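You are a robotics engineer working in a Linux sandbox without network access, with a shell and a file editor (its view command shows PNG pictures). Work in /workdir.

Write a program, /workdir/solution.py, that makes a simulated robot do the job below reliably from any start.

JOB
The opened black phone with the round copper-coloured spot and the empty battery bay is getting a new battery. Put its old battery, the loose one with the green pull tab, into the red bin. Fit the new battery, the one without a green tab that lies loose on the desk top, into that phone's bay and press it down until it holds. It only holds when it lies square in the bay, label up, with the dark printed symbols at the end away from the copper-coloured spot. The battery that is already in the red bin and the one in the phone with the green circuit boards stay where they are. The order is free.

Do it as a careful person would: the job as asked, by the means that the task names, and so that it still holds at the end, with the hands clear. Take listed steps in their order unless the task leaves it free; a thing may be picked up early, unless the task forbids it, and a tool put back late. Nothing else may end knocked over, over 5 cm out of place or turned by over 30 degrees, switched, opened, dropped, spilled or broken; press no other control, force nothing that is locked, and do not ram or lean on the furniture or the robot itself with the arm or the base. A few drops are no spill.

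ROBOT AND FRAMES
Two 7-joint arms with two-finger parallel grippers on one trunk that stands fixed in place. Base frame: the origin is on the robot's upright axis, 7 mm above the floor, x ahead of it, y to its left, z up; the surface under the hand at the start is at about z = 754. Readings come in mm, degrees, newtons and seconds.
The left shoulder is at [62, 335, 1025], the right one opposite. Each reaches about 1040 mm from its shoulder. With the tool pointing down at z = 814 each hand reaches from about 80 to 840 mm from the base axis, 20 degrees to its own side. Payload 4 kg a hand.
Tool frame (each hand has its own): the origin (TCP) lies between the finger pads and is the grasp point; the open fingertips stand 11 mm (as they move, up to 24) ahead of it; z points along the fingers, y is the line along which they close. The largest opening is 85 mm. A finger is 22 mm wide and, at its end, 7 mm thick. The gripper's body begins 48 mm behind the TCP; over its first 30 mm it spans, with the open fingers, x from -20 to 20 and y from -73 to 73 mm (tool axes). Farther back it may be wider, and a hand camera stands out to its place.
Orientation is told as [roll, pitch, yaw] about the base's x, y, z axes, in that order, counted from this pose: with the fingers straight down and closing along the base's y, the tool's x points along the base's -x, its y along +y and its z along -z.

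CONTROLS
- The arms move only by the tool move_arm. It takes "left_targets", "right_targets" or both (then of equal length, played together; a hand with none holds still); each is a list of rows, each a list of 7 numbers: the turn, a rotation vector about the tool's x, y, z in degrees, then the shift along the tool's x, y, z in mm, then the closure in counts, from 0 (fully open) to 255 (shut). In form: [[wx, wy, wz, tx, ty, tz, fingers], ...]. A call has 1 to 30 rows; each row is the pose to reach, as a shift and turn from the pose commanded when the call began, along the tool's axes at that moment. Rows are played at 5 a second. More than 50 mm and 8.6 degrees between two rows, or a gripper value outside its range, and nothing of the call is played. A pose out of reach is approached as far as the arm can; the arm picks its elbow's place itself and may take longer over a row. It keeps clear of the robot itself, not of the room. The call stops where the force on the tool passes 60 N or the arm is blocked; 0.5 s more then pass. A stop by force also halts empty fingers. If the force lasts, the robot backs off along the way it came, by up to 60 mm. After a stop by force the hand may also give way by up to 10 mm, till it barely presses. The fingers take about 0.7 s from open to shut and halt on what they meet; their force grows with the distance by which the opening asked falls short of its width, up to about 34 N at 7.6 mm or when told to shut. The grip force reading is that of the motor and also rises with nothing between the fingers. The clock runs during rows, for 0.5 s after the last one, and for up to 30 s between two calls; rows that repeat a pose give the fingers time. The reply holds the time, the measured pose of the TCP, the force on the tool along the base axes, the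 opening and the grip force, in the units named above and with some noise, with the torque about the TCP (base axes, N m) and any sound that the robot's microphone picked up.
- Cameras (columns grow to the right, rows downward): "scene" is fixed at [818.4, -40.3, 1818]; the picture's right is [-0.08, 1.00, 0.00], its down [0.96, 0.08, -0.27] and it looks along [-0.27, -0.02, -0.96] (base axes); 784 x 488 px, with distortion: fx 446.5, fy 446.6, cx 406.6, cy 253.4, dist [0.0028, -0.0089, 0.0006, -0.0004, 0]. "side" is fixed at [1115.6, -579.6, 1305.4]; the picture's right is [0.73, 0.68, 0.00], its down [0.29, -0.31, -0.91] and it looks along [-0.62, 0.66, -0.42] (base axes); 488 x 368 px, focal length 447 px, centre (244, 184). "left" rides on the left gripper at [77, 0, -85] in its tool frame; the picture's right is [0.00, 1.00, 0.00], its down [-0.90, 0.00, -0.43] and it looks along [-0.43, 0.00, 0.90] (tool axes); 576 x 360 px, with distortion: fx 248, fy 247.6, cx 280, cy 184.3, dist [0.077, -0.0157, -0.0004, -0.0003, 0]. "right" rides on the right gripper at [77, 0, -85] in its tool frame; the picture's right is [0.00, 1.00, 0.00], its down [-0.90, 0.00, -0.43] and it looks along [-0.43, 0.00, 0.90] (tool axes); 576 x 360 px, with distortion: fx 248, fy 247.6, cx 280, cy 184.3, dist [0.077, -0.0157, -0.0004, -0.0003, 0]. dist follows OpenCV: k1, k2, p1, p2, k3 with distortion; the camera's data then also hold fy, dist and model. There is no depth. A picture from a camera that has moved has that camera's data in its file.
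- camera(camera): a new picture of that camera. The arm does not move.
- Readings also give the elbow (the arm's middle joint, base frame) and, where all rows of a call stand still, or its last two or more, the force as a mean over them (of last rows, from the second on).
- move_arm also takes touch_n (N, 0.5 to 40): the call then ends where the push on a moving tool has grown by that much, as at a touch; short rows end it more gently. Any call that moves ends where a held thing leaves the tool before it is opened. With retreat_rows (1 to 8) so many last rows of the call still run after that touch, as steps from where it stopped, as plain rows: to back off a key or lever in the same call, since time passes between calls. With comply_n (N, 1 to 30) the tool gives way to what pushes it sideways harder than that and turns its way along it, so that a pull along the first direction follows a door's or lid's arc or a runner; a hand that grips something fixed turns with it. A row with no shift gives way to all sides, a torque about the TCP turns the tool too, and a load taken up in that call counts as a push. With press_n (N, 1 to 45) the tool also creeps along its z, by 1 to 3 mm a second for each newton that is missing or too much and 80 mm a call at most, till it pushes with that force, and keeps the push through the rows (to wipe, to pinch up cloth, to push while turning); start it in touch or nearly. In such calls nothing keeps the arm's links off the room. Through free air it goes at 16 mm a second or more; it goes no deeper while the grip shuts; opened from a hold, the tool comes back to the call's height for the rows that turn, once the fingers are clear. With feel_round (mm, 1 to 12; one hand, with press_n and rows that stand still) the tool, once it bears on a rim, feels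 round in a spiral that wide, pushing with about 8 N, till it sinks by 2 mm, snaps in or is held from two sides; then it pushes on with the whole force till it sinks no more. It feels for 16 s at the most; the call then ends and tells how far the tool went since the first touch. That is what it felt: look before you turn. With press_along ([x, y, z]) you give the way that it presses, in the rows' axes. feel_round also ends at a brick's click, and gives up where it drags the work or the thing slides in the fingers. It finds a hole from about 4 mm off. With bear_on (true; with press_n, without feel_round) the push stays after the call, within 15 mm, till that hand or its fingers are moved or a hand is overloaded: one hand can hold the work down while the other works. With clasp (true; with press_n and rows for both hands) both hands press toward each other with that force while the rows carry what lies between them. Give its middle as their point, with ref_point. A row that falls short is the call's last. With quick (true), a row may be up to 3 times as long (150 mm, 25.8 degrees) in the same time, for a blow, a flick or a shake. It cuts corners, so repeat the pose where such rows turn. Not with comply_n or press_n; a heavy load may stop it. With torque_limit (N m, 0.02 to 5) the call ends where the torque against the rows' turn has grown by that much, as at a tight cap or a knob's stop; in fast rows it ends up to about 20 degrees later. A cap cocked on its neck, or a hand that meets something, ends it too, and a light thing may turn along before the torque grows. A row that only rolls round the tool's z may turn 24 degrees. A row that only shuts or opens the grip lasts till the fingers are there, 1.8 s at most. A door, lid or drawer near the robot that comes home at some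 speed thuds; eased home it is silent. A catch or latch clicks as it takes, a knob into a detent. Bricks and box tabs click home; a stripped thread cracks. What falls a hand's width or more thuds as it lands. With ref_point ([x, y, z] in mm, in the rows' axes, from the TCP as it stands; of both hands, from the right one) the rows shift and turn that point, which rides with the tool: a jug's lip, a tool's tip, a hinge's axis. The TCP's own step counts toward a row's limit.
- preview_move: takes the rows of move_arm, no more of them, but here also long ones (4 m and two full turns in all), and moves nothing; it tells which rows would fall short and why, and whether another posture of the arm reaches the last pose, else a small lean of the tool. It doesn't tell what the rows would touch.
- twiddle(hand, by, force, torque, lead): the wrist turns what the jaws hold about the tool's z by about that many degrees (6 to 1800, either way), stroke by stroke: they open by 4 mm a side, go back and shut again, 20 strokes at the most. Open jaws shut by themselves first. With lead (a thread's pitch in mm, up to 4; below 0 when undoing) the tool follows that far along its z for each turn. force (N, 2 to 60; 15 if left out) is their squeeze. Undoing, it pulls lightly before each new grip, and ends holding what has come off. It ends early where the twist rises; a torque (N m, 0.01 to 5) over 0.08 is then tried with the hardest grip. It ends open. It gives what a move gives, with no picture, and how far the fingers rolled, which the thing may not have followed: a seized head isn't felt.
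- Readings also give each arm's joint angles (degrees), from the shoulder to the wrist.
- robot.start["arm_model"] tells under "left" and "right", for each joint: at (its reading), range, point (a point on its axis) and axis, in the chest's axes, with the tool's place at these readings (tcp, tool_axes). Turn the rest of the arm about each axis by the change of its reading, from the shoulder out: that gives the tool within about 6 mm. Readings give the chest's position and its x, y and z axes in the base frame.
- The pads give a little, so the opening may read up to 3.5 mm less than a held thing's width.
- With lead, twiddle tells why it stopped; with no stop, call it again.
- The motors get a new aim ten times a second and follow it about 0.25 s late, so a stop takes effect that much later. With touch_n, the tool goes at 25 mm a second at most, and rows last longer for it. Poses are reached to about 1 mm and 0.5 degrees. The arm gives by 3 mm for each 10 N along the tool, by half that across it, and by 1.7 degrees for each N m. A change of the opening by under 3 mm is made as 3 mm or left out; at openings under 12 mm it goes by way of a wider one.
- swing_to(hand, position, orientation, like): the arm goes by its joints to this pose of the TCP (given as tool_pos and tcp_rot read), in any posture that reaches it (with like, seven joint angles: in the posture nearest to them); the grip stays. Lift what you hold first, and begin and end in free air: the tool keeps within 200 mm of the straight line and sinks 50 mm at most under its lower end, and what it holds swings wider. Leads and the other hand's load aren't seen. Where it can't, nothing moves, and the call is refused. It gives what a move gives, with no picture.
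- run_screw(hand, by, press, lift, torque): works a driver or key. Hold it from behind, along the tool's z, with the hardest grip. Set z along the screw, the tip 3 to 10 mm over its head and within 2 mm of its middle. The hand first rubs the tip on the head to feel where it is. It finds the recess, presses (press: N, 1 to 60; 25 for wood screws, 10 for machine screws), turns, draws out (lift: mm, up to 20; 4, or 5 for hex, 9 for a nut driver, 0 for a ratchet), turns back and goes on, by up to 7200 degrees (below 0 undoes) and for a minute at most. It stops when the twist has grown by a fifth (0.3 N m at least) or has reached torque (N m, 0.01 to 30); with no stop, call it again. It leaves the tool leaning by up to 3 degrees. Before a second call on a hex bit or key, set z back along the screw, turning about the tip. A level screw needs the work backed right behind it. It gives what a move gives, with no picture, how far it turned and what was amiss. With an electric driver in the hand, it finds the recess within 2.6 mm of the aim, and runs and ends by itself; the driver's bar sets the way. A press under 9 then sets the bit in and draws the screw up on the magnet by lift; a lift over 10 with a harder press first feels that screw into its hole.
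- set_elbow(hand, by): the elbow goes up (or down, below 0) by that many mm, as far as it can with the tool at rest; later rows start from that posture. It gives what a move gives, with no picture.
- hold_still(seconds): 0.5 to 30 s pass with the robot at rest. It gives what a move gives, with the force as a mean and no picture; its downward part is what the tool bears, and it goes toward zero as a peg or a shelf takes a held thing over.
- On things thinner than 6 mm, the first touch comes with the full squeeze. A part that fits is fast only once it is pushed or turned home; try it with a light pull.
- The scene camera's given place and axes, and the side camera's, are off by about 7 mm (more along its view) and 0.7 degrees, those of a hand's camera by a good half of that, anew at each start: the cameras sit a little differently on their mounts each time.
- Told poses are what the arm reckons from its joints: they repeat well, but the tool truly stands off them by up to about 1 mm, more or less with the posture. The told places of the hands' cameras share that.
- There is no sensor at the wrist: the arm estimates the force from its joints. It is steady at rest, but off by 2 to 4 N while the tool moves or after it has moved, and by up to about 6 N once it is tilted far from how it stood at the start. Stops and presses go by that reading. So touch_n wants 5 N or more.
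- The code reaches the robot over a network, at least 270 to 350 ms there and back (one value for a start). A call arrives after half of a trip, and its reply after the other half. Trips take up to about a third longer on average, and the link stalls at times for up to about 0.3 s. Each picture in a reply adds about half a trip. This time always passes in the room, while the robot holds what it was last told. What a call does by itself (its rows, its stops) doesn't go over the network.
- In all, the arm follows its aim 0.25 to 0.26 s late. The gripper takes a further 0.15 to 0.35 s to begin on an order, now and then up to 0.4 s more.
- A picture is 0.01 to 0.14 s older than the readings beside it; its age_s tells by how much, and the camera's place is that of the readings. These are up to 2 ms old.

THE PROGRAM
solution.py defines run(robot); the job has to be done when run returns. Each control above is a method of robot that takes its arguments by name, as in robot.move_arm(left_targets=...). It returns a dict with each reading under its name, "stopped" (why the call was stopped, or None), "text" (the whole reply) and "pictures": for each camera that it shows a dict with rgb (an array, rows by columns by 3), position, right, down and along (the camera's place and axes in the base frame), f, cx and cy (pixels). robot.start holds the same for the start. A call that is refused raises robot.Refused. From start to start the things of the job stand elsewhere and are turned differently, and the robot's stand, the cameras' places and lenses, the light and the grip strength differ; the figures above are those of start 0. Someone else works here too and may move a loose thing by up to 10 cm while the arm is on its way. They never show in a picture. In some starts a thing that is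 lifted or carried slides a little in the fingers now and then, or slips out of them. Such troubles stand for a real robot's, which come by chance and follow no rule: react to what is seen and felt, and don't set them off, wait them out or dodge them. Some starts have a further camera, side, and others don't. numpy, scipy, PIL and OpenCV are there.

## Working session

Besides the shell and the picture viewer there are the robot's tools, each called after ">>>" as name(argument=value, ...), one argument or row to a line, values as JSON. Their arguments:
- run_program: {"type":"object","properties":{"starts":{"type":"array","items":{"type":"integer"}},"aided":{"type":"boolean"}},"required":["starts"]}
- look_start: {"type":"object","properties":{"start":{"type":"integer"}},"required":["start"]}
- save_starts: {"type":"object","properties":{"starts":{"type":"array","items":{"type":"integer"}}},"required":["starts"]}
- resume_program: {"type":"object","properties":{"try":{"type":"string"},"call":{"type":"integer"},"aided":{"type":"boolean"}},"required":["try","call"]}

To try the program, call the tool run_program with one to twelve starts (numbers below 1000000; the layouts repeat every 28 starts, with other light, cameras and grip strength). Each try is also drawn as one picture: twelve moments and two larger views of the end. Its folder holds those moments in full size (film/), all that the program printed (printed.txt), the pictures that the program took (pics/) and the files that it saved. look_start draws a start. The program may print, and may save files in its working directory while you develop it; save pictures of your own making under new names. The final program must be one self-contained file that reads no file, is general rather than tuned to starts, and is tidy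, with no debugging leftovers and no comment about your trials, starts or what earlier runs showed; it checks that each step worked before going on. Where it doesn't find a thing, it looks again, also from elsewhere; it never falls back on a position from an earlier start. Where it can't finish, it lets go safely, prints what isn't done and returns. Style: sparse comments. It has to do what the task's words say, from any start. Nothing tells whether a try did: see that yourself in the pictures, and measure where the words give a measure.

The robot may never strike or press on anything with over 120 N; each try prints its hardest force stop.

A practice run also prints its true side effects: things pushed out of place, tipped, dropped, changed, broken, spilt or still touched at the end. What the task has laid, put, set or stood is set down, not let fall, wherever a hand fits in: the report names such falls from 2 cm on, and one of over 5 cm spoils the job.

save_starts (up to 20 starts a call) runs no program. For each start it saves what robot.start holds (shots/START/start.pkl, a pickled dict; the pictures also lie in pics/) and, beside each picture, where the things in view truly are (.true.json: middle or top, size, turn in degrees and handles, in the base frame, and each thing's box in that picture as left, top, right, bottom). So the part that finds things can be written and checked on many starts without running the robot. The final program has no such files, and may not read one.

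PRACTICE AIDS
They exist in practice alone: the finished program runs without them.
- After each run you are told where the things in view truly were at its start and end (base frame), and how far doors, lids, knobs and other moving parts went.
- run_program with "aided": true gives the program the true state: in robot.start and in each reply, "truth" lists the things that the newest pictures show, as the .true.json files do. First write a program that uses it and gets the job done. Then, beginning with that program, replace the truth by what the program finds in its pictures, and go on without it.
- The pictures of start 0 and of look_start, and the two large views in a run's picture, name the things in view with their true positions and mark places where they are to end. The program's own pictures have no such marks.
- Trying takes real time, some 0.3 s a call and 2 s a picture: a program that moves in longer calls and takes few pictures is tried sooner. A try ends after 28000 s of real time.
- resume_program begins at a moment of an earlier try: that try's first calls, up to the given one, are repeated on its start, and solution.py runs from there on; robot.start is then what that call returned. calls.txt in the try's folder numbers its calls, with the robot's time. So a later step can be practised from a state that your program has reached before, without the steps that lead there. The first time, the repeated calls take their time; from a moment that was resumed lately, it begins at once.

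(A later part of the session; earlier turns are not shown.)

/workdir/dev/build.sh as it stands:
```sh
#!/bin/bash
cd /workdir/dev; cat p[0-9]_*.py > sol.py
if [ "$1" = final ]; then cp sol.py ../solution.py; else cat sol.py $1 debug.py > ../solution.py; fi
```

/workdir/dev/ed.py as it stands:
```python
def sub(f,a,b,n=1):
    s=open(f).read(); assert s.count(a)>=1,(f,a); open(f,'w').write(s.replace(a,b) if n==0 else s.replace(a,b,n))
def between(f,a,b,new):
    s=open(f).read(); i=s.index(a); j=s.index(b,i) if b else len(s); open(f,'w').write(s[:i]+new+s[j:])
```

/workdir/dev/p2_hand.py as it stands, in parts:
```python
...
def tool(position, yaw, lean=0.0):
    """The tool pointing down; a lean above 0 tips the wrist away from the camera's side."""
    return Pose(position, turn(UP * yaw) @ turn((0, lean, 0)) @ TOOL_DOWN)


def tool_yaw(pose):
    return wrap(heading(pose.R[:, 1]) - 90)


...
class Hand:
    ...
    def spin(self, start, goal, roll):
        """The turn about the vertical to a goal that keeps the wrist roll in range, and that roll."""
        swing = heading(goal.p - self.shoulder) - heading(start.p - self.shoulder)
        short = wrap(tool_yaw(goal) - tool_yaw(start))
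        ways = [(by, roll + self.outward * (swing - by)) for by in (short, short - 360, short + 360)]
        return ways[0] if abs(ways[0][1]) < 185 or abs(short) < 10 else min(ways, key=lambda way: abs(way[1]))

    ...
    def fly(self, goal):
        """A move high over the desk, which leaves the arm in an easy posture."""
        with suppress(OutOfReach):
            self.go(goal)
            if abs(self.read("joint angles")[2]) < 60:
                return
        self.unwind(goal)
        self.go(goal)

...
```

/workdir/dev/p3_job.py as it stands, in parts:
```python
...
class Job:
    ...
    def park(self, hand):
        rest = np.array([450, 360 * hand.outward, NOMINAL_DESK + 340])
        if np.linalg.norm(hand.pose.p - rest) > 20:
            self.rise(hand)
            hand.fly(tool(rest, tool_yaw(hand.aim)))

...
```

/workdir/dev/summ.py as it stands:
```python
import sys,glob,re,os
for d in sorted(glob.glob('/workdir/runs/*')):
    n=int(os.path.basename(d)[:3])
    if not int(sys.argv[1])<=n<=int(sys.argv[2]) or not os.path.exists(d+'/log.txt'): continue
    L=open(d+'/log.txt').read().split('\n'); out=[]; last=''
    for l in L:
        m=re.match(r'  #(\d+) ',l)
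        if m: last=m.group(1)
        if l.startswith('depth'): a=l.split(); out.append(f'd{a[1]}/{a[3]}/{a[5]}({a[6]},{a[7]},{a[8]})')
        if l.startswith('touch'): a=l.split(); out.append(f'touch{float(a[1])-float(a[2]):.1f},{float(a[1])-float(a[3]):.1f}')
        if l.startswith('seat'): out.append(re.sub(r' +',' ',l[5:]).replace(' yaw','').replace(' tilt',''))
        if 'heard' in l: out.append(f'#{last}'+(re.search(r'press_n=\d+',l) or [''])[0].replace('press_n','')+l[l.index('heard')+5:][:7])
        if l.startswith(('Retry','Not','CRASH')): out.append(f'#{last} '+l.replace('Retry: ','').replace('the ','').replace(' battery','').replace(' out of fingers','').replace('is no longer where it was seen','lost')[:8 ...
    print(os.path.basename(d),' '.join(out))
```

```bash
cd /workdir/dev && python3 - <<'E'
from ed import *
sub('p2_hand.py','or abs(short) < 10 else','or abs(swing - short) < 10 else')
sub('p2_hand.py','[2]) < 60:','[2]) < 80:')
sub('p3_job.py','hand.fly(tool(rest, tool_yaw(hand.aim)))','hand.fly(tool(rest, 90 * hand.outward))')
E
./build.sh; sed -n 40,56p ../runs/018_start16/calls.txt | cut -c1-100
```

```text
40 78.2 s move_arm
41 78.5 s camera
42 81.0 s move_arm
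43 81.4 s camera
44 85.7 s move_arm
45 86.1 s camera
46 86.8 s camera
47 90.2 s move_arm
48 91.8 s move_arm
49 94.6 s move_arm
50 96.2 s move_arm
51 97.9 s move_arm
52 98.3 s camera
53 102.7 s move_arm
54 104.4 s move_arm
55 104.8 s camera
56 109.5 s move_arm
```

>>> resume_program(
  try="018_start16",
  call=50,
  aided=true,
)

```text
start 16: the program ran to its end; ended at 407 s after 151 calls; force stops 0; side effects: none; picture: runs/019_start16/film.png
truly, at the start (base frame, mm): green-tab battery middle [512.0, 172.0, 769.0], turned -87.0 degrees; red battery bin middle [838.0, -23.0, 832.0], turned -88.0 degrees; opened black phone middle [401.0, 33.0, 773.0], turned -27.0 degrees; spirit bottle cap middle [587.0, 262.0, 872.0], turned -87.0 degrees; cased phone middle [423.0, 271.0, 772.0], turned -99.0 degrees; needle cap middle [529.0, -246.0, 885.0], turned -87.0 degrees; glass spirit bottle middle [587.0, 262.0, 821.0], turned -87.0 degrees; board cover middle [426.0, 82.0, 776.0], turned -27.0 degrees; green battery pull tab middle [520.0, 148.0, 772.0], turned to 7.9 degrees (shut 0.0, open 150.0); white phone plug middle [346.0, 326.0, 769.0], turned 96.0 degrees; grey phone case middle [425.0, 379.0, 772.0], turned -82.0 degrees; steel tweezers middle [424.0, -182.0, 774.0], turned -65.0 degrees; tweezer leg middle [419.0, -190.0, 774.0], turned to -0.0 degrees (shut 0.0, open 4.0); grey back shell middle [438.0, -84.0, 773.0], turned -75.0 degrees; speaker cover middle [369.0, -27.0, 776.0], turned -27.0 degrees; computer mouse middle [565.0, 362.0, 782.0], turned -59.0 degrees
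truly, at the end (base frame, mm): green-tab battery middle [817.0, -3.0, 778.0], turned -58.0 degrees; red battery bin middle [838.0, -23.0, 832.0], turned -88.0 degrees; opened black phone middle [401.0, 33.0, 773.0], turned -27.0 degrees; needle cap middle [529.0, -246.0, 885.0], turned -87.0 degrees; spirit bottle cap middle [587.0, 262.0, 872.0], turned -87.0 degrees; needle bottle middle [529.0, -246.0, 821.0], turned -87.0 degrees; grey phone case middle [425.0, 379.0, 772.0], turned -82.0 degrees; glue tube middle [415.0, -354.0, 774.0], turned -90.0 degrees; heat plate middle [516.0, -504.0, 808.0], turned -87.0 degrees; glass spirit bottle middle [587.0, 262.0, 821.0], turned -87.0 degrees; orange toothbrush middle [485.0, -277.0, 780.0], turned 91.0 degrees; wipe sachet middle [416.0, -303.0, 771.0], turned -86.0 degrees; blue opening pick middle [490.0, -300.0, 770.0], turned 113.0 degrees; computer mouse middle [565.0, 362.0, 782.0], turned -59.0 degrees; cased phone middle [423.0, 271.0, 772.0], turned -99.0 degrees; heat plate dial middle [401.0, -521.0, 804.0], turned to 0.0 degrees (shut 0.0, open 240.0)
truly, parts that move: green battery pull tab turns from 0 (shut) to 150 (open) degrees: 7.9 at the start, 1.8 to 7.9 on the way, 3.1 at the end; tweezer leg turns from 0 (shut) to 4 (open) degrees: -0 at the start, -0 to -0 on the way, -0 at the end; left mouse button slides from 0 (shut) to 1 (open) mm: -0 at the start, -0 to -0 on the way, -0 at the end; mouse wheel turns from 0 (shut) to 360 (open) degrees: -0 at the start, -0 to -0 on the way, -0 at the end; right mouse button slides from 0 (shut) to 1 (open) mm: -0 at the start, -0 to -0 on the way, -0 at the end; heat plate dial turns from 0 (shut) to 240 (open) degrees: 0 at the start, 0 to 0 on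 the way, 0 at the end; precision screwdriver swivel cap turns from 0 (shut) to 360 (open) degrees: -0 at the start, -0 to -0 on the way, -0 at the end; pad Enter key slides from 0 (shut) to 2 (open) mm: -0 at the start, -0 to -0 on the way, -0 at the end
Retry: the old battery lay where no hand could grip it
Retry: the old battery slipped out of the fingers
```

>>> run_program(
  starts=[17,18,19,20,21,22,23,24,25,26,27],
  aided=true,
)

```text
start 17: the program ran to its end; ended at 348 s after 191 calls; force stops 0; side effects: none; picture: runs/020_start17/film.png
truly, at the start (base frame, mm): green-tab battery middle [513.0, 144.0, 764.0], turned -92.0 degrees; red battery bin middle [822.0, -76.0, 826.0], turned -93.0 degrees; opened black phone middle [391.0, 15.0, 767.0], turned -32.0 degrees; needle cap middle [496.0, -273.0, 879.0], turned -92.0 degrees; needle bottle middle [496.0, -273.0, 815.0], turned -92.0 degrees; tweezer leg middle [390.0, -209.0, 768.0], turned to -0.0 degrees (shut 0.0, open 4.0); steel tweezers middle [396.0, -202.0, 768.0], turned -70.0 degrees; flat pry tool middle [379.0, -249.0, 765.0], turned -66.0 degrees; orange toothbrush middle [450.0, -301.0, 774.0], turned 86.0 degrees; grey back shell middle [418.0, -105.0, 768.0], turned -80.0 degrees; silicone repair mat middle [473.0, -123.0, 764.0], turned -92.0 degrees; wipe sachet middle [378.0, -321.0, 765.0], turned -91.0 degrees; blue opening pick middle [453.0, -325.0, 764.0], turned 108.0 degrees; earpiece speaker middle [547.0, -207.0, 765.0], turned -92.0 degrees; earpiece speaker middle [549.0, -155.0, 765.0], turned -98.0 degrees; speaker cover middle [354.0, -43.0, 770.0], turned -32.0 degrees
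truly, at the end (base frame, mm): green-tab battery middle [806.0, -98.0, 772.0], turned -113.0 degrees; red battery bin middle [822.0, -76.0, 826.0], turned -93.0 degrees; opened black phone middle [391.0, 15.0, 767.0], turned -32.0 degrees; needle cap middle [496.0, -273.0, 879.0], turned -92.0 degrees; spirit bottle cap middle [595.0, 228.0, 867.0], turned -92.0 degrees; needle bottle middle [496.0, -273.0, 815.0], turned -92.0 degrees; grey phone case middle [443.0, 358.0, 766.0], turned -87.0 degrees; orange toothbrush middle [450.0, -301.0, 774.0], turned 86.0 degrees; blue opening pick middle [453.0, -325.0, 764.0], turned 108.0 degrees; heat plate middle [461.0, -529.0, 803.0], turned -92.0 degrees; glue tube middle [373.0, -372.0, 769.0], turned -95.0 degrees; blue opening pick middle [514.0, -378.0, 762.0], turned -52.0 degrees; wipe sachet middle [378.0, -321.0, 765.0], turned -91.0 degrees; white phone plug middle [359.0, 311.0, 764.0], turned 91.0 degrees; glass spirit bottle middle [595.0, 228.0, 815.0], turned -92.0 degrees; cased phone middle [432.0, 250.0, 766.0], turned -104.0 degrees
truly, parts that move: tweezer leg turns from 0 (shut) to 4 (open) degrees: -0 at the start, -0 to -0 on the way, -0 at the end; left mouse button slides from 0 (shut) to 1 (open) mm: -0 at the start, -0 to -0 on the way, -0 at the end; mouse wheel turns from 0 (shut) to 360 (open) degrees: -0 at the start, -0 to -0 on the way, -0 at the end; green battery pull tab turns from 0 (shut) to 150 (open) degrees: 7.9 at the start, 5.9 to 7.9 on the way, 5.9 at the end; precision screwdriver swivel cap turns from 0 (shut) to 360 (open) degrees: -0 at the start, -0 to -0 on the way, -0 at the end; pad Enter key slides from 0 (shut) to 2 (open) mm: -0 at the start, -0 to -0 on the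 way, -0 at the end; pad plus key slides from 0 (shut) to 2 (open) mm: -0 at the start, -0 to -0 on the way, -0 at the end; pad minus key slides from 0 (shut) to 2 (open) mm: -0 at the start, -0 to -0 on the way, -0 at the end
Retry: the old battery slipped out of the fingers
Retry: the new battery slipped out of the fingers
Retry: the new battery slipped out of the fingers
Retry: the new battery slipped out of the fingers

start 18: the program ran to its end; ended at 261 s after 129 calls; force stops 0; side effects: none; picture: runs/020_start18/film.png
truly, at the start (base frame, mm): green-tab battery middle [491.0, 108.0, 754.0], turned -90.0 degrees; red battery bin middle [806.0, -104.0, 817.0], turned -91.0 degrees; opened black phone middle [372.0, -25.0, 758.0], turned -30.0 degrees; needle cap middle [485.0, -310.0, 869.0], turned -90.0 degrees; spirit bottle cap middle [571.0, 194.0, 857.0], turned -90.0 degrees; needle bottle middle [485.0, -310.0, 806.0], turned -90.0 degrees; grey back shell middle [403.0, -144.0, 758.0], turned -78.0 degrees; silicone repair mat middle [459.0, -160.0, 755.0], turned -90.0 degrees; steel tweezers middle [383.0, -241.0, 759.0], turned -68.0 degrees; tweezer leg middle [378.0, -249.0, 759.0], turned to -0.0 degrees (shut 0.0, open 4.0); precision screwdriver swivel cap middle [499.0, -97.0, 762.0], turned to -0.0 degrees (shut 0.0, open 360.0); SIM card middle [417.0, -77.0, 755.0], turned -35.0 degrees; flat pry tool middle [368.0, -289.0, 756.0], turned -64.0 degrees; earpiece speaker middle [535.0, -190.0, 755.0], turned -97.0 degrees; speaker cover middle [338.0, -84.0, 761.0], turned -30.0 degrees; SIM tray middle [422.0, -69.0, 756.0], turned -35.0 degrees
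truly, at the end (base frame, mm): green-tab battery middle [782.0, -123.0, 763.0], turned -130.0 degrees; red battery bin middle [806.0, -104.0, 817.0], turned -91.0 degrees; opened black phone middle [372.0, -24.0, 758.0], turned -30.0 degrees; needle cap middle [485.0, -310.0, 869.0], turned -90.0 degrees; needle bottle middle [485.0, -310.0, 806.0], turned -90.0 degrees; spirit bottle cap middle [571.0, 194.0, 857.0], turned -90.0 degrees; orange toothbrush middle [440.0, -339.0, 765.0], turned 88.0 degrees; grey phone case middle [416.0, 320.0, 757.0], turned -85.0 degrees; blue opening pick middle [444.0, -363.0, 755.0], turned 110.0 degrees; wipe sachet middle [369.0, -361.0, 755.0], turned -89.0 degrees; board holder jaw middle [598.0, -319.0, 781.0], slid to -0.0 (shut 0.0, open 26.0); left mouse button middle [575.0, 319.0, 771.0], slid to -0.0 (shut 0.0, open 1.0); glue tube middle [365.0, -412.0, 759.0], turned -93.0 degrees; blue opening pick middle [506.0, -414.0, 752.0], turned -50.0 degrees; computer mouse middle [554.0, 295.0, 767.0], turned -62.0 degrees; mouse wheel middle [581.0, 309.0, 771.0], turned to -0.0 degrees (shut 0.0, open 360.0)
truly, parts that move: tweezer leg turns from 0 (shut) to 4 (open) degrees: -0 at the start, -0 to -0 on the way, -0 at the end; precision screwdriver swivel cap turns from 0 (shut) to 360 (open) degrees: -0 at the start, -0 to -0 on the way, -0 at the end; left mouse button slides from 0 (shut) to 1 (open) mm: -0 at the start, -0 to -0 on the way, -0 at the end; mouse wheel turns from 0 (shut) to 360 (open) degrees: -0 at the start, -0 to -0 on the way, -0 at the end; right mouse button slides from 0 (shut) to 1 (open) mm: -0 at the start, -0 to -0 on the way, -0 at the end; board holder jaw slides from 0 (shut)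 to 26 (open) mm: -0 at the start, -0 to -0 on the way, -0 at the end; green battery pull tab turns from 0 (shut) to 150 (open) degrees: 7.9 at the start, 7.4 to 7.9 on the way, 7.4 at the end; pad plus key slides from 0 (shut) to 2 (open) mm: -0 at the start, -0 to -0 on the way, -0 at the end

start 19: the program ran to its end; ended at 681 s after 382 calls; force stops 0; side effects: none; picture: runs/020_start19/film.png
truly, at the start (base frame, mm): green-tab battery middle [505.0, 237.0, 758.0], turned -84.0 degrees; red battery bin middle [842.0, 62.0, 820.0], turned -85.0 degrees; opened black phone middle [403.0, 92.0, 761.0], turned -24.0 degrees; needle cap middle [547.0, -179.0, 873.0], turned -84.0 degrees; needle bottle middle [547.0, -179.0, 810.0], turned -84.0 degrees; spirit bottle cap middle [575.0, 332.0, 861.0], turned -84.0 degrees; tweezer leg middle [434.0, -130.0, 763.0], turned to -0.0 degrees (shut 0.0, open 4.0); steel tweezers middle [438.0, -122.0, 763.0], turned -62.0 degrees; flat pry tool middle [428.0, -171.0, 760.0], turned -58.0 degrees; orange toothbrush middle [505.0, -213.0, 768.0], turned 94.0 degrees; grey back shell middle [447.0, -23.0, 762.0], turned -72.0 degrees; wipe sachet middle [437.0, -243.0, 759.0], turned -83.0 degrees; silicone repair mat middle [504.0, -33.0, 758.0], turned -84.0 degrees; blue opening pick middle [512.0, -236.0, 759.0], turned 116.0 degrees; earpiece speaker middle [589.0, -106.0, 759.0], turned -84.0 degrees; glue tube middle [439.0, -294.0, 763.0], turned -87.0 degrees
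truly, at the end (base frame, mm): green-tab battery middle [813.0, 44.0, 766.0], turned -125.0 degrees; red battery bin middle [842.0, 63.0, 820.0], turned -85.0 degrees; opened black phone middle [401.0, 93.0, 761.0], turned -25.0 degrees; spirit bottle cap middle [575.0, 332.0, 861.0], turned -84.0 degrees; lamp boom middle [392.0, -628.0, 1242.0], turned to 100.0 degrees (shut 0.0, open 100.0); needle cap middle [547.0, -179.0, 873.0], turned -84.0 degrees; heat plate dial middle [435.0, -462.0, 793.0], turned to 0.0 degrees (shut 0.0, open 240.0); glass spirit bottle middle [575.0, 332.0, 809.0], turned -84.0 degrees; heat plate middle [549.0, -437.0, 797.0], turned -84.0 degrees; cased phone middle [410.0, 330.0, 760.0], turned -96.0 degrees; glue tube middle [439.0, -294.0, 763.0], turned -87.0 degrees; blue lamp lead middle [305.0, -673.0, 1120.0]; heat plate switch middle [449.0, -521.0, 793.0], turned to -12.0 degrees (shut -12.0, open 12.0); grey phone case middle [407.0, 439.0, 760.0], turned -79.0 degrees; computer mouse middle [547.0, 430.0, 771.0], turned -56.0 degrees; right mouse button middle [579.0, 437.0, 775.0], slid to -0.0 (shut 0.0, open 1.0)
truly, parts that move: tweezer leg turns from 0 (shut) to 4 (open) degrees: -0 at the start, -0 to -0 on the way, -0 at the end; right mouse button slides from 0 (shut) to 1 (open) mm: -0 at the start, -0 to -0 on the way, -0 at the end; left mouse button slides from 0 (shut) to 1 (open) mm: -0 at the start, -0 to -0 on the way, -0 at the end; mouse wheel turns from 0 (shut) to 360 (open) degrees: -0 at the start, -0 to -0 on the way, -0 at the end; lamp boom turns from 0 (shut) to 100 (open) degrees: 100 at the start, 100 to 100 on the way, 100 at the end; heat plate dial turns from 0 (shut) to 240 (open)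 degrees: 0 at the start, 0 to 0 on the way, 0 at the end; heat plate switch turns from -12 (shut) to 12 (open) degrees: -12 at the start, -12 to -12 on the way, -12 at the end; precision screwdriver swivel cap turns from 0 (shut) to 360 (open) degrees: -0 at the start, -0 to -0 on the way, -0 at the end
Retry: the fingers did not get round the old battery
Retry: the new battery slipped out of the fingers
Retry: the new battery slipped out of the fingers
Retry: the new battery slipped out of the fingers
Retry: the new battery slipped out of the fingers
Retry: the new battery has shifted in the fingers
Retry: the new battery has shifted in the fingers
Retry: the new battery slipped out of the fingers

start 20: the program ran to its end; ended at 246 s after 129 calls; force stops 0; side effects: none; picture: runs/020_start20/film.png
truly, at the start (base frame, mm): green-tab battery middle [491.0, 158.0, 765.0], turned -90.0 degrees; red battery bin middle [806.0, -54.0, 828.0], turned -91.0 degrees; opened black phone middle [373.0, 26.0, 769.0], turned -30.0 degrees; needle cap middle [486.0, -260.0, 881.0], turned -90.0 degrees; needle bottle middle [486.0, -260.0, 817.0], turned -90.0 degrees; tweezer leg middle [379.0, -198.0, 770.0], turned to -0.0 degrees (shut 0.0, open 4.0); steel tweezers middle [384.0, -191.0, 770.0], turned -68.0 degrees; flat pry tool middle [369.0, -239.0, 767.0], turned -64.0 degrees; grey back shell middle [404.0, -94.0, 770.0], turned -78.0 degrees; orange toothbrush middle [441.0, -289.0, 776.0], turned 88.0 degrees; silicone repair mat middle [459.0, -110.0, 766.0], turned -90.0 degrees; earpiece speaker middle [536.0, -192.0, 767.0], turned -91.0 degrees; earpiece speaker middle [536.0, -140.0, 767.0], turned -96.0 degrees;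 blue opening pick middle [445.0, -312.0, 766.0], turned 110.0 degrees; precision screwdriver swivel cap middle [499.0, -47.0, 773.0], turned to -0.0 degrees (shut 0.0, open 360.0); wipe sachet middle [370.0, -311.0, 767.0], turned -89.0 degrees
truly, at the end (base frame, mm): green-tab battery middle [776.0, -70.0, 774.0], turned -131.0 degrees; red battery bin middle [806.0, -54.0, 828.0], turned -91.0 degrees; opened black phone middle [373.0, 26.0, 769.0], turned -30.0 degrees; needle cap middle [486.0, -260.0, 881.0], turned -90.0 degrees; spirit bottle cap middle [571.0, 245.0, 868.0], turned -90.0 degrees; needle bottle middle [486.0, -260.0, 817.0], turned -90.0 degrees; grey phone case middle [416.0, 370.0, 768.0], turned -85.0 degrees; heat plate middle [459.0, -517.0, 805.0], turned -90.0 degrees; orange toothbrush middle [441.0, -289.0, 776.0], turned 88.0 degrees; glass spirit bottle middle [571.0, 245.0, 817.0], turned -90.0 degrees; blue opening pick middle [445.0, -312.0, 766.0], turned 110.0 degrees; glue tube middle [366.0, -362.0, 770.0], turned -93.0 degrees; computer mouse middle [554.0, 345.0, 778.0], turned -62.0 degrees; left mouse button middle [575.0, 370.0, 783.0], slid to -0.0 (shut 0.0, open 1.0); blue opening pick middle [508.0, -364.0, 764.0], turned -50.0 degrees; mouse wheel middle [581.0, 359.0, 782.0], turned to -0.0 degrees (shut 0.0, open 360.0)
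truly, parts that move: tweezer leg turns from 0 (shut) to 4 (open) degrees: -0 at the start, -0 to -0 on the way, -0 at the end; precision screwdriver swivel cap turns from 0 (shut) to 360 (open) degrees: -0 at the start, -0 to -0 on the way, -0 at the end; left mouse button slides from 0 (shut) to 1 (open) mm: -0 at the start, -0 to -0 on the way, -0 at the end; mouse wheel turns from 0 (shut) to 360 (open) degrees: -0 at the start, -0 to -0 on the way, -0 at the end; green battery pull tab turns from 0 (shut) to 150 (open) degrees: 7.9 at the start, 7.3 to 7.9 on the way, 7.3 at the end; pad Enter key slides from 0 (shut) to 2 (open) mm: -0 at the start, -0 to -0 on the way, -0 at the end; pad plus key slides from 0 (shut) to 2 (open) mm: -0 at the start, -0 to -0 on the way, -0 at the end; pad minus key slides from 0 (shut) to 2 (open) mm: -0 at the start, -0 to -0 on the way, -0 at the end

start 21: the program ran to its end; ended at 423 s after 233 calls; force stops 0; side effects: none; picture: runs/020_start21/film.png
truly, at the start (base frame, mm): green-tab battery middle [511.0, 153.0, 754.0], turned -91.0 degrees; red battery bin middle [824.0, -62.0, 817.0], turned -92.0 degrees; opened black phone middle [391.0, 21.0, 758.0], turned -31.0 degrees; needle cap middle [502.0, -265.0, 870.0], turned -91.0 degrees; needle bottle middle [502.0, -265.0, 806.0], turned -91.0 degrees; spirit bottle cap middle [592.0, 238.0, 857.0], turned -91.0 degrees; board cover middle [419.0, 68.0, 761.0], turned -31.0 degrees; tweezer leg middle [395.0, -203.0, 759.0], turned to -0.0 degrees (shut 0.0, open 4.0); steel tweezers middle [401.0, -195.0, 759.0], turned -69.0 degrees; flat pry tool middle [385.0, -243.0, 756.0], turned -65.0 degrees; orange toothbrush middle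 [456.0, -294.0, 765.0], turned 87.0 degrees; wipe sachet middle [385.0, -315.0, 756.0], turned -90.0 degrees; grey back shell middle [421.0, -99.0, 759.0], turned -79.0 degrees; speaker cover middle [356.0, -37.0, 761.0], turned -31.0 degrees; blue opening pick middle [460.0, -318.0, 755.0], turned 109.0 degrees; silicone repair mat middle [477.0, -115.0, 755.0], turned -91.0 degrees
truly, at the end (base frame, mm): green-tab battery middle [797.0, -80.0, 763.0], turned -131.0 degrees; red battery bin middle [824.0, -62.0, 817.0], turned -92.0 degrees; opened black phone middle [392.0, 22.0, 758.0], turned -31.0 degrees; needle cap middle [502.0, -265.0, 870.0], turned -91.0 degrees; spirit bottle cap middle [592.0, 238.0, 857.0], turned -91.0 degrees; needle bottle middle [502.0, -265.0, 806.0], turned -91.0 degrees; grey phone case middle [438.0, 365.0, 757.0], turned -86.0 degrees; orange toothbrush middle [456.0, -294.0, 765.0], turned 87.0 degrees; heat plate middle [472.0, -522.0, 794.0], turned -91.0 degrees; blue opening pick middle [460.0, -317.0, 755.0], turned 109.0 degrees; glue tube middle [381.0, -366.0, 759.0], turned -94.0 degrees; wipe sachet middle [385.0, -315.0, 756.0], turned -90.0 degrees; glass spirit bottle middle [592.0, 238.0, 806.0], turned -91.0 degrees; blue opening pick middle [522.0, -369.0, 753.0], turned -51.0 degrees; computer mouse middle [576.0, 339.0, 768.0], turned -63.0 degrees; cased phone middle [428.0, 257.0, 757.0], turned -103.0 degrees
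truly, parts that move: tweezer leg turns from 0 (shut) to 4 (open) degrees: -0 at the start, -0 to -0 on the way, -0 at the end; left mouse button slides from 0 (shut) to 1 (open) mm: -0 at the start, -0 to -0 on the way, -0 at the end; mouse wheel turns from 0 (shut) to 360 (open) degrees: -0 at the start, -0 to -0 on the way, -0 at the end; right mouse button slides from 0 (shut) to 1 (open) mm: -0 at the start, -0 to -0 on the way, -0 at the end; precision screwdriver swivel cap turns from 0 (shut) to 360 (open) degrees: -0 at the start, -20.5 to 4.2 on the way, 0 at the end; green battery pull tab turns from 0 (shut) to 150 (open) degrees: 7.9 at the start, 5.9 to 7.9 on the way, 5.9 at the end; pad Enter key slides from 0 (shut) to 2 (open) mm: -0 at the start, -0 to -0 on the way, -0 at the end; pad plus key slides from 0 (shut) to 2 (open) mm: -0 at the start, -0 to -0 on the way, -0 at the end
Retry: the old battery slipped out of the fingers
Retry: the old battery slipped out of the fingers
Retry: the new battery slipped out of the fingers
Retry: the new battery slipped out of the fingers

start 22: the program ran to its end; ended at 243 s after 126 calls; force stops 0; side effects: none; picture: runs/020_start22/film.png
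truly, at the start (base frame, mm): green-tab battery middle [501.0, 203.0, 767.0], turned -87.0 degrees; red battery bin middle [826.0, 6.0, 830.0], turned -88.0 degrees; opened black phone middle [389.0, 65.0, 771.0], turned -28.0 degrees; needle cap middle [516.0, -215.0, 882.0], turned -87.0 degrees; steel tweezers middle [411.0, -151.0, 772.0], turned -65.0 degrees; tweezer leg middle [406.0, -158.0, 772.0], turned to -0.0 degrees (shut 0.0, open 4.0); needle bottle middle [516.0, -215.0, 819.0], turned -87.0 degrees; grey back shell middle [426.0, -53.0, 771.0], turned -75.0 degrees; flat pry tool middle [398.0, -199.0, 769.0], turned -61.0 degrees; speaker cover middle [358.0, 5.0, 774.0], turned -28.0 degrees; board cover middle [415.0, 113.0, 774.0], turned -28.0 degrees; spirit bottle cap middle [577.0, 293.0, 870.0], turned -87.0 degrees; silicone repair mat middle [482.0, -66.0, 768.0], turned -87.0 degrees; SIM card middle [436.0, 15.0, 768.0], turned -32.0 degrees; orange toothbrush middle [472.0, -246.0, 777.0], turned 91.0 degrees; wipe sachet middle [402.0, -271.0, 768.0], turned -86.0 degrees
truly, at the end (base frame, mm): green-tab battery middle [798.0, -9.0, 775.0], turned -128.0 degrees; red battery bin middle [826.0, 6.0, 830.0], turned -88.0 degrees; opened black phone middle [390.0, 65.0, 771.0], turned -28.0 degrees; spirit bottle cap middle [577.0, 293.0, 870.0], turned -87.0 degrees; needle cap middle [516.0, -215.0, 882.0], turned -87.0 degrees; heat plate middle [501.0, -472.0, 806.0], turned -87.0 degrees; glass spirit bottle middle [577.0, 293.0, 819.0], turned -87.0 degrees; heat plate dial middle [386.0, -489.0, 802.0], turned to 0.0 degrees (shut 0.0, open 240.0); needle bottle middle [516.0, -215.0, 819.0], turned -87.0 degrees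; glue tube middle [401.0, -322.0, 772.0], turned -90.0 degrees; grey phone case middle [416.0, 411.0, 770.0], turned -83.0 degrees; cased phone middle [412.0, 302.0, 769.0], turned -100.0 degrees; computer mouse middle [556.0, 393.0, 780.0], turned -60.0 degrees; blue opening pick middle [477.0, -269.0, 768.0], turned 113.0 degrees; orange toothbrush middle [472.0, -246.0, 777.0], turned 91.0 degrees; wipe sachet middle [402.0, -271.0, 768.0], turned -86.0 degrees
truly, parts that move: tweezer leg turns from 0 (shut) to 4 (open) degrees: -0 at the start, -0 to -0 on the way, -0 at the end; left mouse button slides from 0 (shut) to 1 (open) mm: -0 at the start, -0 to -0 on the way, -0 at the end; mouse wheel turns from 0 (shut) to 360 (open) degrees: -0 at the start, -0 to -0 on the way, -0 at the end; right mouse button slides from 0 (shut) to 1 (open) mm: -0 at the start, -0 to -0 on the way, -0 at the end; heat plate dial turns from 0 (shut) to 240 (open) degrees: 0 at the start, 0 to 0 on the way, 0 at the end; precision screwdriver swivel cap turns from 0 (shut) to 360 (open) degrees: -0 at the start, -0 to -0 on the way, -0 at the end; pad plus key slides from 0 (shut) to 2 (open) mm: -0 at the start, -0 to -0 on the way, -0 at the end; pad Enter key slides from 0 (shut) to 2 (open) mm: -0 at the start, -0 to -0 on the way, -0 at the end

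start 23: the program ran to its end; ended at 241 s after 128 calls; force stops 0; side effects: none; picture: runs/020_start23/film.png
truly, at the start (base frame, mm): green-tab battery middle [478.0, 167.0, 769.0], turned -91.0 degrees; red battery bin middle [792.0, -47.0, 832.0], turned -92.0 degrees; opened black phone middle [359.0, 36.0, 773.0], turned -31.0 degrees; needle cap middle [469.0, -251.0, 884.0], turned -91.0 degrees; spirit bottle cap middle [559.0, 253.0, 872.0], turned -91.0 degrees; needle bottle middle [469.0, -251.0, 821.0], turned -91.0 degrees; glass spirit bottle middle [559.0, 253.0, 821.0], turned -91.0 degrees; phone side key middle [392.0, 231.0, 772.0], slid to -0.0 (shut 0.0, open 1.0); cased phone middle [395.0, 271.0, 771.0], turned -103.0 degrees; green battery pull tab middle [485.0, 143.0, 772.0], turned to 7.9 degrees (shut 0.0, open 150.0); grey back shell middle [389.0, -84.0, 773.0], turned -79.0 degrees; silicone repair mat middle [444.0, -100.0, 770.0], turned -91.0 degrees; steel tweezers middle [368.0, -181.0, 774.0], turned -69.0 degrees; tweezer leg middle [363.0, -188.0, 774.0], turned to -0.0 degrees (shut 0.0, open 4.0); board cover middle [387.0, 82.0, 776.0], turned -31.0 degrees; earpiece speaker middle [520.0, -131.0, 770.0], turned -97.0 degrees
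truly, at the end (base frame, mm): green-tab battery middle [759.0, -62.0, 777.0], turned -132.0 degrees; red battery bin middle [792.0, -47.0, 832.0], turned -92.0 degrees; opened black phone middle [359.0, 36.0, 773.0], turned -31.0 degrees; needle cap middle [469.0, -251.0, 884.0], turned -91.0 degrees; spirit bottle cap middle [559.0, 253.0, 872.0], turned -91.0 degrees; needle bottle middle [469.0, -251.0, 821.0], turned -91.0 degrees; heat plate middle [440.0, -507.0, 808.0], turned -91.0 degrees; glass spirit bottle middle [559.0, 253.0, 821.0], turned -91.0 degrees; grey phone case middle [405.0, 380.0, 772.0], turned -86.0 degrees; boom lamp switch middle [652.0, -420.0, 841.0], turned to -12.0 degrees (shut -12.0, open 12.0); computer mouse middle [543.0, 354.0, 782.0], turned -63.0 degrees; orange toothbrush middle [424.0, -279.0, 779.0], turned 87.0 degrees; left mouse button middle [564.0, 378.0, 786.0], slid to -0.0 (shut 0.0, open 1.0); blue opening pick middle [490.0, -355.0, 767.0], turned -51.0 degrees; blue opening pick middle [427.0, -303.0, 770.0], turned 109.0 degrees; mouse wheel middle [570.0, 367.0, 786.0], turned to -0.0 degrees (shut 0.0, open 360.0)
truly, parts that move: phone side key slides from 0 (shut) to 1 (open) mm: -0 at the start, -0 to -0 on the way, -0 at the end; green battery pull tab turns from 0 (shut) to 150 (open) degrees: 7.9 at the start, 7.2 to 7.9 on the way, 7.2 at the end; tweezer leg turns from 0 (shut) to 4 (open) degrees: -0 at the start, -0 to -0 on the way, -0 at the end; left mouse button slides from 0 (shut) to 1 (open) mm: -0 at the start, -0 to -0 on the way, -0 at the end; mouse wheel turns from 0 (shut) to 360 (open) degrees: -0 at the start, -0 to -0 on the way, -0 at the end; right mouse button slides from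 0 (shut) to 1 (open) mm: -0 at the start, -0 to -0 on the way, -0 at the end; boom lamp switch turns from -12 (shut) to 12 (open) degrees: -12 at the start, -12 to -12 on the way, -12 at the end; precision screwdriver swivel cap turns from 0 (shut) to 360 (open) degrees: -0 at the start, -0 to -0 on the way, -0 at the end

start 24: the program ran to its end; ended at 418 s after 222 calls; force stops 0; side effects: none; picture: runs/020_start24/film.png
truly, at the start (base frame, mm): green-tab battery middle [526.0, 143.0, 758.0], turned -87.0 degrees; red battery bin middle [850.0, -54.0, 820.0], turned -88.0 degrees; opened black phone middle [414.0, 5.0, 762.0], turned -28.0 degrees; spirit bottle cap middle [601.0, 233.0, 861.0], turned -87.0 degrees; needle cap middle [540.0, -275.0, 873.0], turned -87.0 degrees; cased phone middle [437.0, 242.0, 760.0], turned -100.0 degrees; glass spirit bottle middle [601.0, 233.0, 810.0], turned -87.0 degrees; white phone plug middle [360.0, 298.0, 758.0], turned 95.0 degrees; needle bottle middle [540.0, -275.0, 810.0], turned -87.0 degrees; grey phone case middle [440.0, 351.0, 760.0], turned -83.0 degrees; board cover middle [439.0, 53.0, 764.0], turned -28.0 degrees; green battery pull tab middle [534.0, 119.0, 761.0], turned to 7.9 degrees (shut 0.0, open 150.0); steel tweezers middle [435.0, -211.0, 763.0], turned -65.0 degrees; tweezer leg middle [430.0, -218.0, 763.0], turned to -0.0 degrees (shut 0.0, open 4.0); flat pry tool middle [422.0, -259.0, 760.0], turned -61.0 degrees; grey back shell middle [450.0, -113.0, 762.0], turned -75.0 degrees
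truly, at the end (base frame, mm): green-tab battery middle [825.0, -75.0, 766.0], turned -122.0 degrees; red battery bin middle [851.0, -54.0, 821.0], turned -89.0 degrees; opened black phone middle [414.0, 5.0, 762.0], turned -28.0 degrees; needle cap middle [540.0, -275.0, 873.0], turned -87.0 degrees; spirit bottle cap middle [601.0, 233.0, 861.0], turned -87.0 degrees; needle bottle middle [540.0, -275.0, 810.0], turned -87.0 degrees; grey phone case middle [440.0, 351.0, 760.0], turned -83.0 degrees; glue tube middle [425.0, -382.0, 763.0], turned -90.0 degrees; orange toothbrush middle [496.0, -306.0, 768.0], turned 91.0 degrees; wipe sachet middle [426.0, -331.0, 759.0], turned -86.0 degrees; blue opening pick middle [501.0, -329.0, 759.0], turned 113.0 degrees; heat plate middle [525.0, -533.0, 797.0], turned -87.0 degrees; flat pry tool middle [422.0, -259.0, 760.0], turned -61.0 degrees; computer mouse middle [580.0, 333.0, 771.0], turned -60.0 degrees; glass spirit bottle middle [601.0, 233.0, 810.0], turned -87.0 degrees; left mouse button middle [600.0, 358.0, 775.0], slid to -0.0 (shut 0.0, open 1.0)
truly, parts that move: green battery pull tab turns from 0 (shut) to 150 (open) degrees: 7.9 at the start, 5.5 to 7.9 on the way, 5.5 at the end; tweezer leg turns from 0 (shut) to 4 (open) degrees: -0 at the start, -0 to -0 on the way, -0 at the end; left mouse button slides from 0 (shut) to 1 (open) mm: -0 at the start, -0 to -0 on the way, -0 at the end; mouse wheel turns from 0 (shut) to 360 (open) degrees: -0 at the start, -0 to -0 on the way, -0 at the end; right mouse button slides from 0 (shut) to 1 (open) mm: -0 at the start, -0 to -0 on the way, -0 at the end; precision screwdriver swivel cap turns from 0 (shut) to 360 (open) degrees: -0 at the start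, -0 to -0 on the way, -0 at the end; pad Enter key slides from 0 (shut) to 2 (open) mm: -0 at the start, -0 to -0 on the way, -0 at the end; pad plus key slides from 0 (shut) to 2 (open) mm: -0 at the start, -0 to -0 on the way, -0 at the end
Retry: the old battery slipped out of the fingers
Retry: the old battery slipped out of the fingers
Retry: the old battery slipped out of the fingers
Retry: the new battery slipped out of the fingers

start 25: the program ran to its end; ended at 250 s after 125 calls; force stops 0; side effects: none; picture: runs/020_start25/film.png
truly, at the start (base frame, mm): green-tab battery middle [482.0, 123.0, 765.0], turned -93.0 degrees; red battery bin middle [785.0, -106.0, 828.0], turned -94.0 degrees; opened black phone middle [356.0, -3.0, 769.0], turned -33.0 degrees; spirit bottle cap middle [566.0, 204.0, 868.0], turned -93.0 degrees; glass spirit bottle middle [566.0, 204.0, 817.0], turned -93.0 degrees; green battery pull tab middle [488.0, 98.0, 768.0], turned to 7.9 degrees (shut 0.0, open 150.0); board cover middle [386.0, 42.0, 772.0], turned -33.0 degrees; charging port middle [522.0, 36.0, 767.0], turned -76.0 degrees; cased phone middle [404.0, 230.0, 768.0], turned -106.0 degrees; needle cap middle [454.0, -294.0, 880.0], turned -93.0 degrees; charging port middle [521.0, 15.0, 767.0], turned -93.0 degrees; precision screwdriver middle [454.0, -28.0, 772.0], turned -65.0 degrees; charging port middle [520.0, -5.0, 767.0], turned -74.0 degrees; charging port middle [519.0, -24.0, 767.0], turned -110.0 degrees; blue opening pick middle [560.0, 4.0, 766.0], turned 7.0 degrees; SIM tray middle [404.0, -50.0, 767.0], turned -38.0 degrees
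truly, at the end (base frame, mm): green-tab battery middle [755.0, -123.0, 773.0], turned -134.0 degrees; red battery bin middle [785.0, -106.0, 828.0], turned -94.0 degrees; opened black phone middle [357.0, -3.0, 769.0], turned -33.0 degrees; needle cap middle [454.0, -294.0, 880.0], turned -93.0 degrees; needle bottle middle [454.0, -294.0, 817.0], turned -93.0 degrees; spirit bottle cap middle [566.0, 204.0, 868.0], turned -93.0 degrees; grey phone case middle [418.0, 338.0, 768.0], turned -88.0 degrees; orange toothbrush middle [407.0, -321.0, 776.0], turned 85.0 degrees; board holder jaw middle [566.0, -309.0, 792.0], slid to -0.0 (shut 0.0, open 26.0); boom lamp switch middle [629.0, -472.0, 837.0], turned to -12.0 degrees (shut -12.0, open 12.0); blue opening pick middle [410.0, -345.0, 766.0], turned 107.0 degrees; blue opening pick middle [470.0, -399.0, 763.0], turned -53.0 degrees; left mouse button middle [577.0, 329.0, 782.0], slid to -0.0 (shut 0.0, open 1.0); round board holder middle [560.0, -309.0, 782.0], turned -93.0 degrees; computer mouse middle [555.0, 306.0, 778.0], turned -65.0 degrees; mouse wheel middle [582.0, 318.0, 782.0], turned to -0.0 degrees (shut 0.0, open 360.0)
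truly, parts that move: green battery pull tab turns from 0 (shut) to 150 (open) degrees: 7.9 at the start, 7.2 to 7.9 on the way, 7.2 at the end; left mouse button slides from 0 (shut) to 1 (open) mm: -0 at the start, -0 to -0 on the way, -0 at the end; mouse wheel turns from 0 (shut) to 360 (open) degrees: -0 at the start, -0 to -0 on the way, -0 at the end; right mouse button slides from 0 (shut) to 1 (open) mm: -0 at the start, -0 to -0 on the way, -0 at the end; record book cover turns from 0 (shut) to 185 (open) degrees: -0 at the start, -0 to -0 on the way, -0 at the end; board holder jaw slides from 0 (shut) to 26 (open) mm: -0 at the start, -0 to -0 on the way, -0 at the end; boom lamp switch turns from -12 (shut) to 12 (open) degrees: -12 at the start, -12 to -12 on the way, -12 at the end; pad plus key slides from 0 (shut) to 2 (open) mm: -0 at the start, -0 to -0 on the way, -0 at the end

start 26: the program ran to its end; ended at 327 s after 180 calls; force stops 0; side effects: none; picture: runs/020_start26/film.png
truly, at the start (base frame, mm): green-tab battery middle [517.0, 152.0, 758.0], turned -92.0 degrees; red battery bin middle [825.0, -71.0, 821.0], turned -93.0 degrees; opened black phone middle [394.0, 24.0, 762.0], turned -32.0 degrees; needle cap middle [497.0, -266.0, 873.0], turned -92.0 degrees; needle bottle middle [497.0, -266.0, 810.0], turned -92.0 degrees; tweezer leg middle [392.0, -200.0, 763.0], turned to -0.0 degrees (shut 0.0, open 4.0); steel tweezers middle [398.0, -193.0, 763.0], turned -70.0 degrees; flat pry tool middle [380.0, -241.0, 760.0], turned -66.0 degrees; orange toothbrush middle [451.0, -293.0, 769.0], turned 86.0 degrees; grey back shell middle [421.0, -97.0, 762.0], turned -80.0 degrees; wipe sachet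 middle [379.0, -312.0, 759.0], turned -91.0 degrees; blue opening pick middle [454.0, -317.0, 759.0], turned 108.0 degrees; silicone repair mat middle [476.0, -115.0, 759.0], turned -92.0 degrees; earpiece speaker middle [549.0, -200.0, 759.0], turned -93.0 degrees; glue tube middle [373.0, -363.0, 763.0], turned -95.0 degrees; earpiece speaker middle [551.0, -148.0, 759.0], turned -99.0 degrees
truly, at the end (base frame, mm): green-tab battery middle [794.0, -88.0, 766.0], turned -128.0 degrees; red battery bin middle [825.0, -71.0, 821.0], turned -93.0 degrees; opened black phone middle [394.0, 24.0, 762.0], turned -32.0 degrees; needle cap middle [497.0, -266.0, 873.0], turned -92.0 degrees; spirit bottle cap middle [600.0, 235.0, 861.0], turned -92.0 degrees; needle bottle middle [497.0, -266.0, 810.0], turned -92.0 degrees; grey phone case middle [449.0, 366.0, 761.0], turned -87.0 degrees; orange toothbrush middle [451.0, -293.0, 769.0], turned 86.0 degrees; heat plate middle [461.0, -521.0, 797.0], turned -92.0 degrees; blue opening pick middle [454.0, -317.0, 759.0], turned 108.0 degrees; glue tube middle [373.0, -363.0, 763.0], turned -95.0 degrees; blue opening pick middle [515.0, -370.0, 756.0], turned -52.0 degrees; wipe sachet middle [379.0, -312.0, 759.0], turned -91.0 degrees; white phone plug middle [365.0, 320.0, 758.0], turned 91.0 degrees; cased phone middle [437.0, 258.0, 761.0], turned -104.0 degrees; glass spirit bottle middle [600.0, 235.0, 810.0], turned -92.0 degrees
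truly, parts that move: tweezer leg turns from 0 (shut) to 4 (open) degrees: -0 at the start, -0 to -0 on the way, -0 at the end; precision screwdriver swivel cap turns from 0 (shut) to 360 (open) degrees: -0 at the start, -0 to -0 on the way, -0 at the end; green battery pull tab turns from 0 (shut) to 150 (open) degrees: 7.9 at the start, 4.4 to 7.9 on the way, 4.5 at the end; pad plus key slides from 0 (shut) to 2 (open) mm: -0 at the start, -0 to -0 on the way, -0 at the end; pad Enter key slides from 0 (shut) to 2 (open) mm: -0 at the start, -0 to -0 on the way, -0 at the end; pad minus key slides from 0 (shut) to 2 (open) mm: -0 at the start, -0 to -0 on the way, -0 at the end; pad 6 key slides from 0 (shut) to 2 (open) mm: -0 at the start, -0 to -0 on the way, -0 at the end; pad 9 key slides from 0 (shut) to 2 (open) mm: -0 at the start, -0 to -0 on the way, -0 at the end
Retry: the old battery slipped out of the fingers
Retry: the old battery slipped out of the fingers

start 27: the program ran to its end; ended at 262 s after 133 calls; force stops 0; side effects: none; picture: runs/020_start27/film.png
truly, at the start (base frame, mm): green-tab battery middle [517.0, 105.0, 763.0], turned -96.0 degrees; red battery bin middle [808.0, -138.0, 825.0], turned -97.0 degrees; opened black phone middle [385.0, -14.0, 766.0], turned -36.0 degrees; needle cap middle [468.0, -310.0, 878.0], turned -96.0 degrees; needle bottle middle [468.0, -310.0, 815.0], turned -96.0 degrees; tweezer leg middle [367.0, -238.0, 768.0], turned to -0.0 degrees (shut 0.0, open 4.0); steel tweezers middle [374.0, -231.0, 768.0], turned -74.0 degrees; flat pry tool middle [353.0, -277.0, 765.0], turned -70.0 degrees; orange toothbrush middle [420.0, -334.0, 773.0], turned 82.0 degrees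; spirit bottle cap middle [605.0, 183.0, 866.0], turned -96.0 degrees; wipe sachet middle [347.0, -348.0, 764.0], turned -95.0 degrees; grey back shell middle [403.0, -136.0, 767.0], turned -84.0 degrees; blue opening pick middle [421.0, -358.0, 764.0], turned 104.0 degrees; silicone repair mat middle [457.0, -158.0, 763.0], turned -96.0 degrees; glue tube middle [338.0, -399.0, 768.0], turned -99.0 degrees; board holder jaw middle [579.0, -330.0, 789.0], slid to -0.0 (shut 0.0, open 26.0)
truly, at the end (base frame, mm): green-tab battery middle [780.0, -156.0, 771.0], turned -131.0 degrees; red battery bin middle [808.0, -139.0, 825.0], turned -97.0 degrees; opened black phone middle [386.0, -14.0, 766.0], turned -36.0 degrees; needle cap middle [468.0, -310.0, 878.0], turned -96.0 degrees; needle bottle middle [468.0, -310.0, 815.0], turned -96.0 degrees; spirit bottle cap middle [605.0, 183.0, 866.0], turned -96.0 degrees; orange toothbrush middle [420.0, -334.0, 773.0], turned 82.0 degrees; grey phone case middle [464.0, 324.0, 765.0], turned -91.0 degrees; blue opening pick middle [421.0, -358.0, 764.0], turned 104.0 degrees; board holder jaw middle [579.0, -330.0, 789.0], slid to -0.0 (shut 0.0, open 26.0); blue opening pick middle [478.0, -415.0, 761.0], turned -56.0 degrees; round board holder middle [573.0, -329.0, 780.0], turned -96.0 degrees; boom lamp switch middle [634.0, -496.0, 835.0], turned to -12.0 degrees (shut -12.0, open 12.0); wipe sachet middle [347.0, -348.0, 764.0], turned -95.0 degrees; white phone plug middle [376.0, 284.0, 763.0], turned 87.0 degrees; glue tube middle [338.0, -399.0, 768.0], turned -99.0 degrees
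truly, parts that move: tweezer leg turns from 0 (shut) to 4 (open) degrees: -0 at the start, -0 to -0 on the way, -0 at the end; board holder jaw slides from 0 (shut) to 26 (open) mm: -0 at the start, -0 to -0 on the way, -0 at the end; left mouse button slides from 0 (shut) to 1 (open) mm: -0 at the start, -0 to -0 on the way, -0 at the end; mouse wheel turns from 0 (shut) to 360 (open) degrees: -0 at the start, -0 to -0 on the way, -0 at the end; right mouse button slides from 0 (shut) to 1 (open) mm: -0 at the start, -0 to -0 on the way, -0 at the end; record book cover turns from 0 (shut) to 185 (open) degrees: -0 at the start, -0 to -0 on the way, -0 at the end; boom lamp switch turns from -12 (shut) to 12 (open) degrees: -12 at the start, -12 to -12 on the way, -12 at the end; green battery pull tab turns from 0 (shut) to 150 (open) degrees: 7.9 at the start, 7.3 to 7.9 on the way, 7.3 at the end
```

```bash
cd /workdir/dev && python3 summ.py 19 20
```

```text
019_start16 #33 old lay where no hand could grip it; d6.8/0.06/0.25(180,5,-20) #57 old slipped; d7.0/0.06/0.17(180,5,-20) d3.6/0.0/0.18(0,0,0) <[-0.08 -0.05 1.61] 0.03 0.6> #145=12: snap <[-0.12 -0.08 0.45] -0.10 0.5>
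020_start17 d4.2/0.0/0.04(180,0,0) #48 old slipped; d3.2/0.0/0.23(0,0,0) #96 new slipped; d3.3/0.0/-0.11(0,0,0) #118 new slipped; d3.7/0.0/-0.17(0,0,0) #142 new slipped; d7.8/0.0/-0.12(0,0,0) <[ 0.28 -0.13 1.26] 1.33 0.5> #184=12: snap <[ 0.01 -0.04 0.1 ] 1.32 0.2>
020_start18 d4.9/0.0/-0.02(180,0,0) d4.8/0.0/0.29(0,0,0) <[-0.02 0.13 1.37] 0.55 0.3> #123=22: snap <[-0.04 0.01 0.18] 0.56 0.3>
020_start19 d2.4/0.0/-0.16(180,0,0) #39: thud  #47 fingers did not get round old; d4.6/0.0/0.18(180,0,0) d3.8/0.0/0.13(0,0,0) #131 new slipped; d3.7/0.0/-0.13(0,0,0) #154 new slipped; d3.9/0.0/0.24(0,0,0) #181 new slipped; d6.5/0.15/-0.42(0,0,0) #209 new slipped; d0.1/0.06/-0.25(0,0,0) d4.7/0.06/-0.08(0,0,-20) #237 new has shifted in fingers; d0.3/0.06/0.09(0,0,0) d5.9/0.06/-0.14(0,0,-20) #282 new has shifted in fingers; d0.3/0.06/-0.24(0,0,0) d6.1/0.06/-0.25(0,0,-20) #311 new slipped; d0.8/0.06/0.34(0,0,0) d6.1/0.06/-0.54(0,0,-20) <[ 0.18 -3.33 0.14] -0.53 0.3> <[-0.11 -1.55 0.1 ] -0.51 0.4> #375=12: snap <[-0.04 0.02 0.25] -0.51 0.3>
020_start20 d5.5/0.0/-0.14(180,0,0) d4.7/0.0/0.22(0,0,0) <[0.13 0.07 1.39] 0.12 0.3> #123=22: snap <[-0.07 -0.01 0.17] 0.16 0.3>
020_start21 d4.7/0.0/-0.36(180,0,0) #40 old slipped; d4.7/0.0/-0.04(180,0,0) #64 old slipped; d5.3/0.08/-0.16(180,0,0) d3.2/0.0/-0.22(0,0,0) #145 new slipped; d7.7/0.08/0.29(0,0,0) #170 new slipped; d3.9/0.06/-0.13(0,0,0) <[-0.01 0.1 1.18] -0.92 0.2> #226=22: snap <[-0.06 -0.03 0.04] -0.88 0.1>
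020_start22 d4.5/0.0/-0.07(180,0,0) d4.9/0.0/0.19(0,0,0) <[0.19 0.17 1.37] -0.11 0.4> #120=12: snap <[ 0.16 -0.03 0.05] -0.11 0.4>
020_start23 d5.1/0.0/0.22(180,0,0) d4.6/0.0/0.36(0,0,0) <[-0.31 0.07 1.2 ] 0.38 0.2> #122=12: snap <[-0.03 0.09 0.06] 0.44 0.3>
020_start24 d4.0/0.0/-0.14(180,0,0) #40 old slipped; d4.4/0.0/0.31(180,0,0) #64 old slipped; d7.5/0.02/0.19(180,0,0) #86 old slipped; d6.5/0.01/0.16(180,0,0) d4.3/0.0/-0.14(0,0,0) #170 new slipped; d4.6/0.0/-0.06(0,0,0) <[-0.11 0.12 1.17] -1.69 0.4> #215=12: snap <[ 0.13 0. -0.13] -1.76 0.1>
020_start25 d3.7/0.0/0.24(180,0,0) d5.7/0.0/0.34(0,0,0) <[-0.23 -0.02 1.62] 0.46 0.4> #119=12: snap <[-0.12 -0.06 0.42] 0.45 0.3>
020_start26 d5.3/0.0/0.33(180,0,0) #42 old slipped; d5.7/0.0/-0.03(180,0,0) #71 old slipped; d5.7/0.0/0.2(180,0,0) d4.6/0.0/0.38(0,0,0) <[0.17 0.01 1.45] -0.10 0.3> #173=22: snap <[-0.13 -0.03 0.29] -0.13 0.3>
020_start27 d5.3/0.0/-0.27(180,0,0) d3.1/0.0/-0.1(0,0,0) <[-0.12 0.09 1.42] -0.24 0.3> #126=22: snap <[-0. -0.03 0.18] -0.33 0.4>
```

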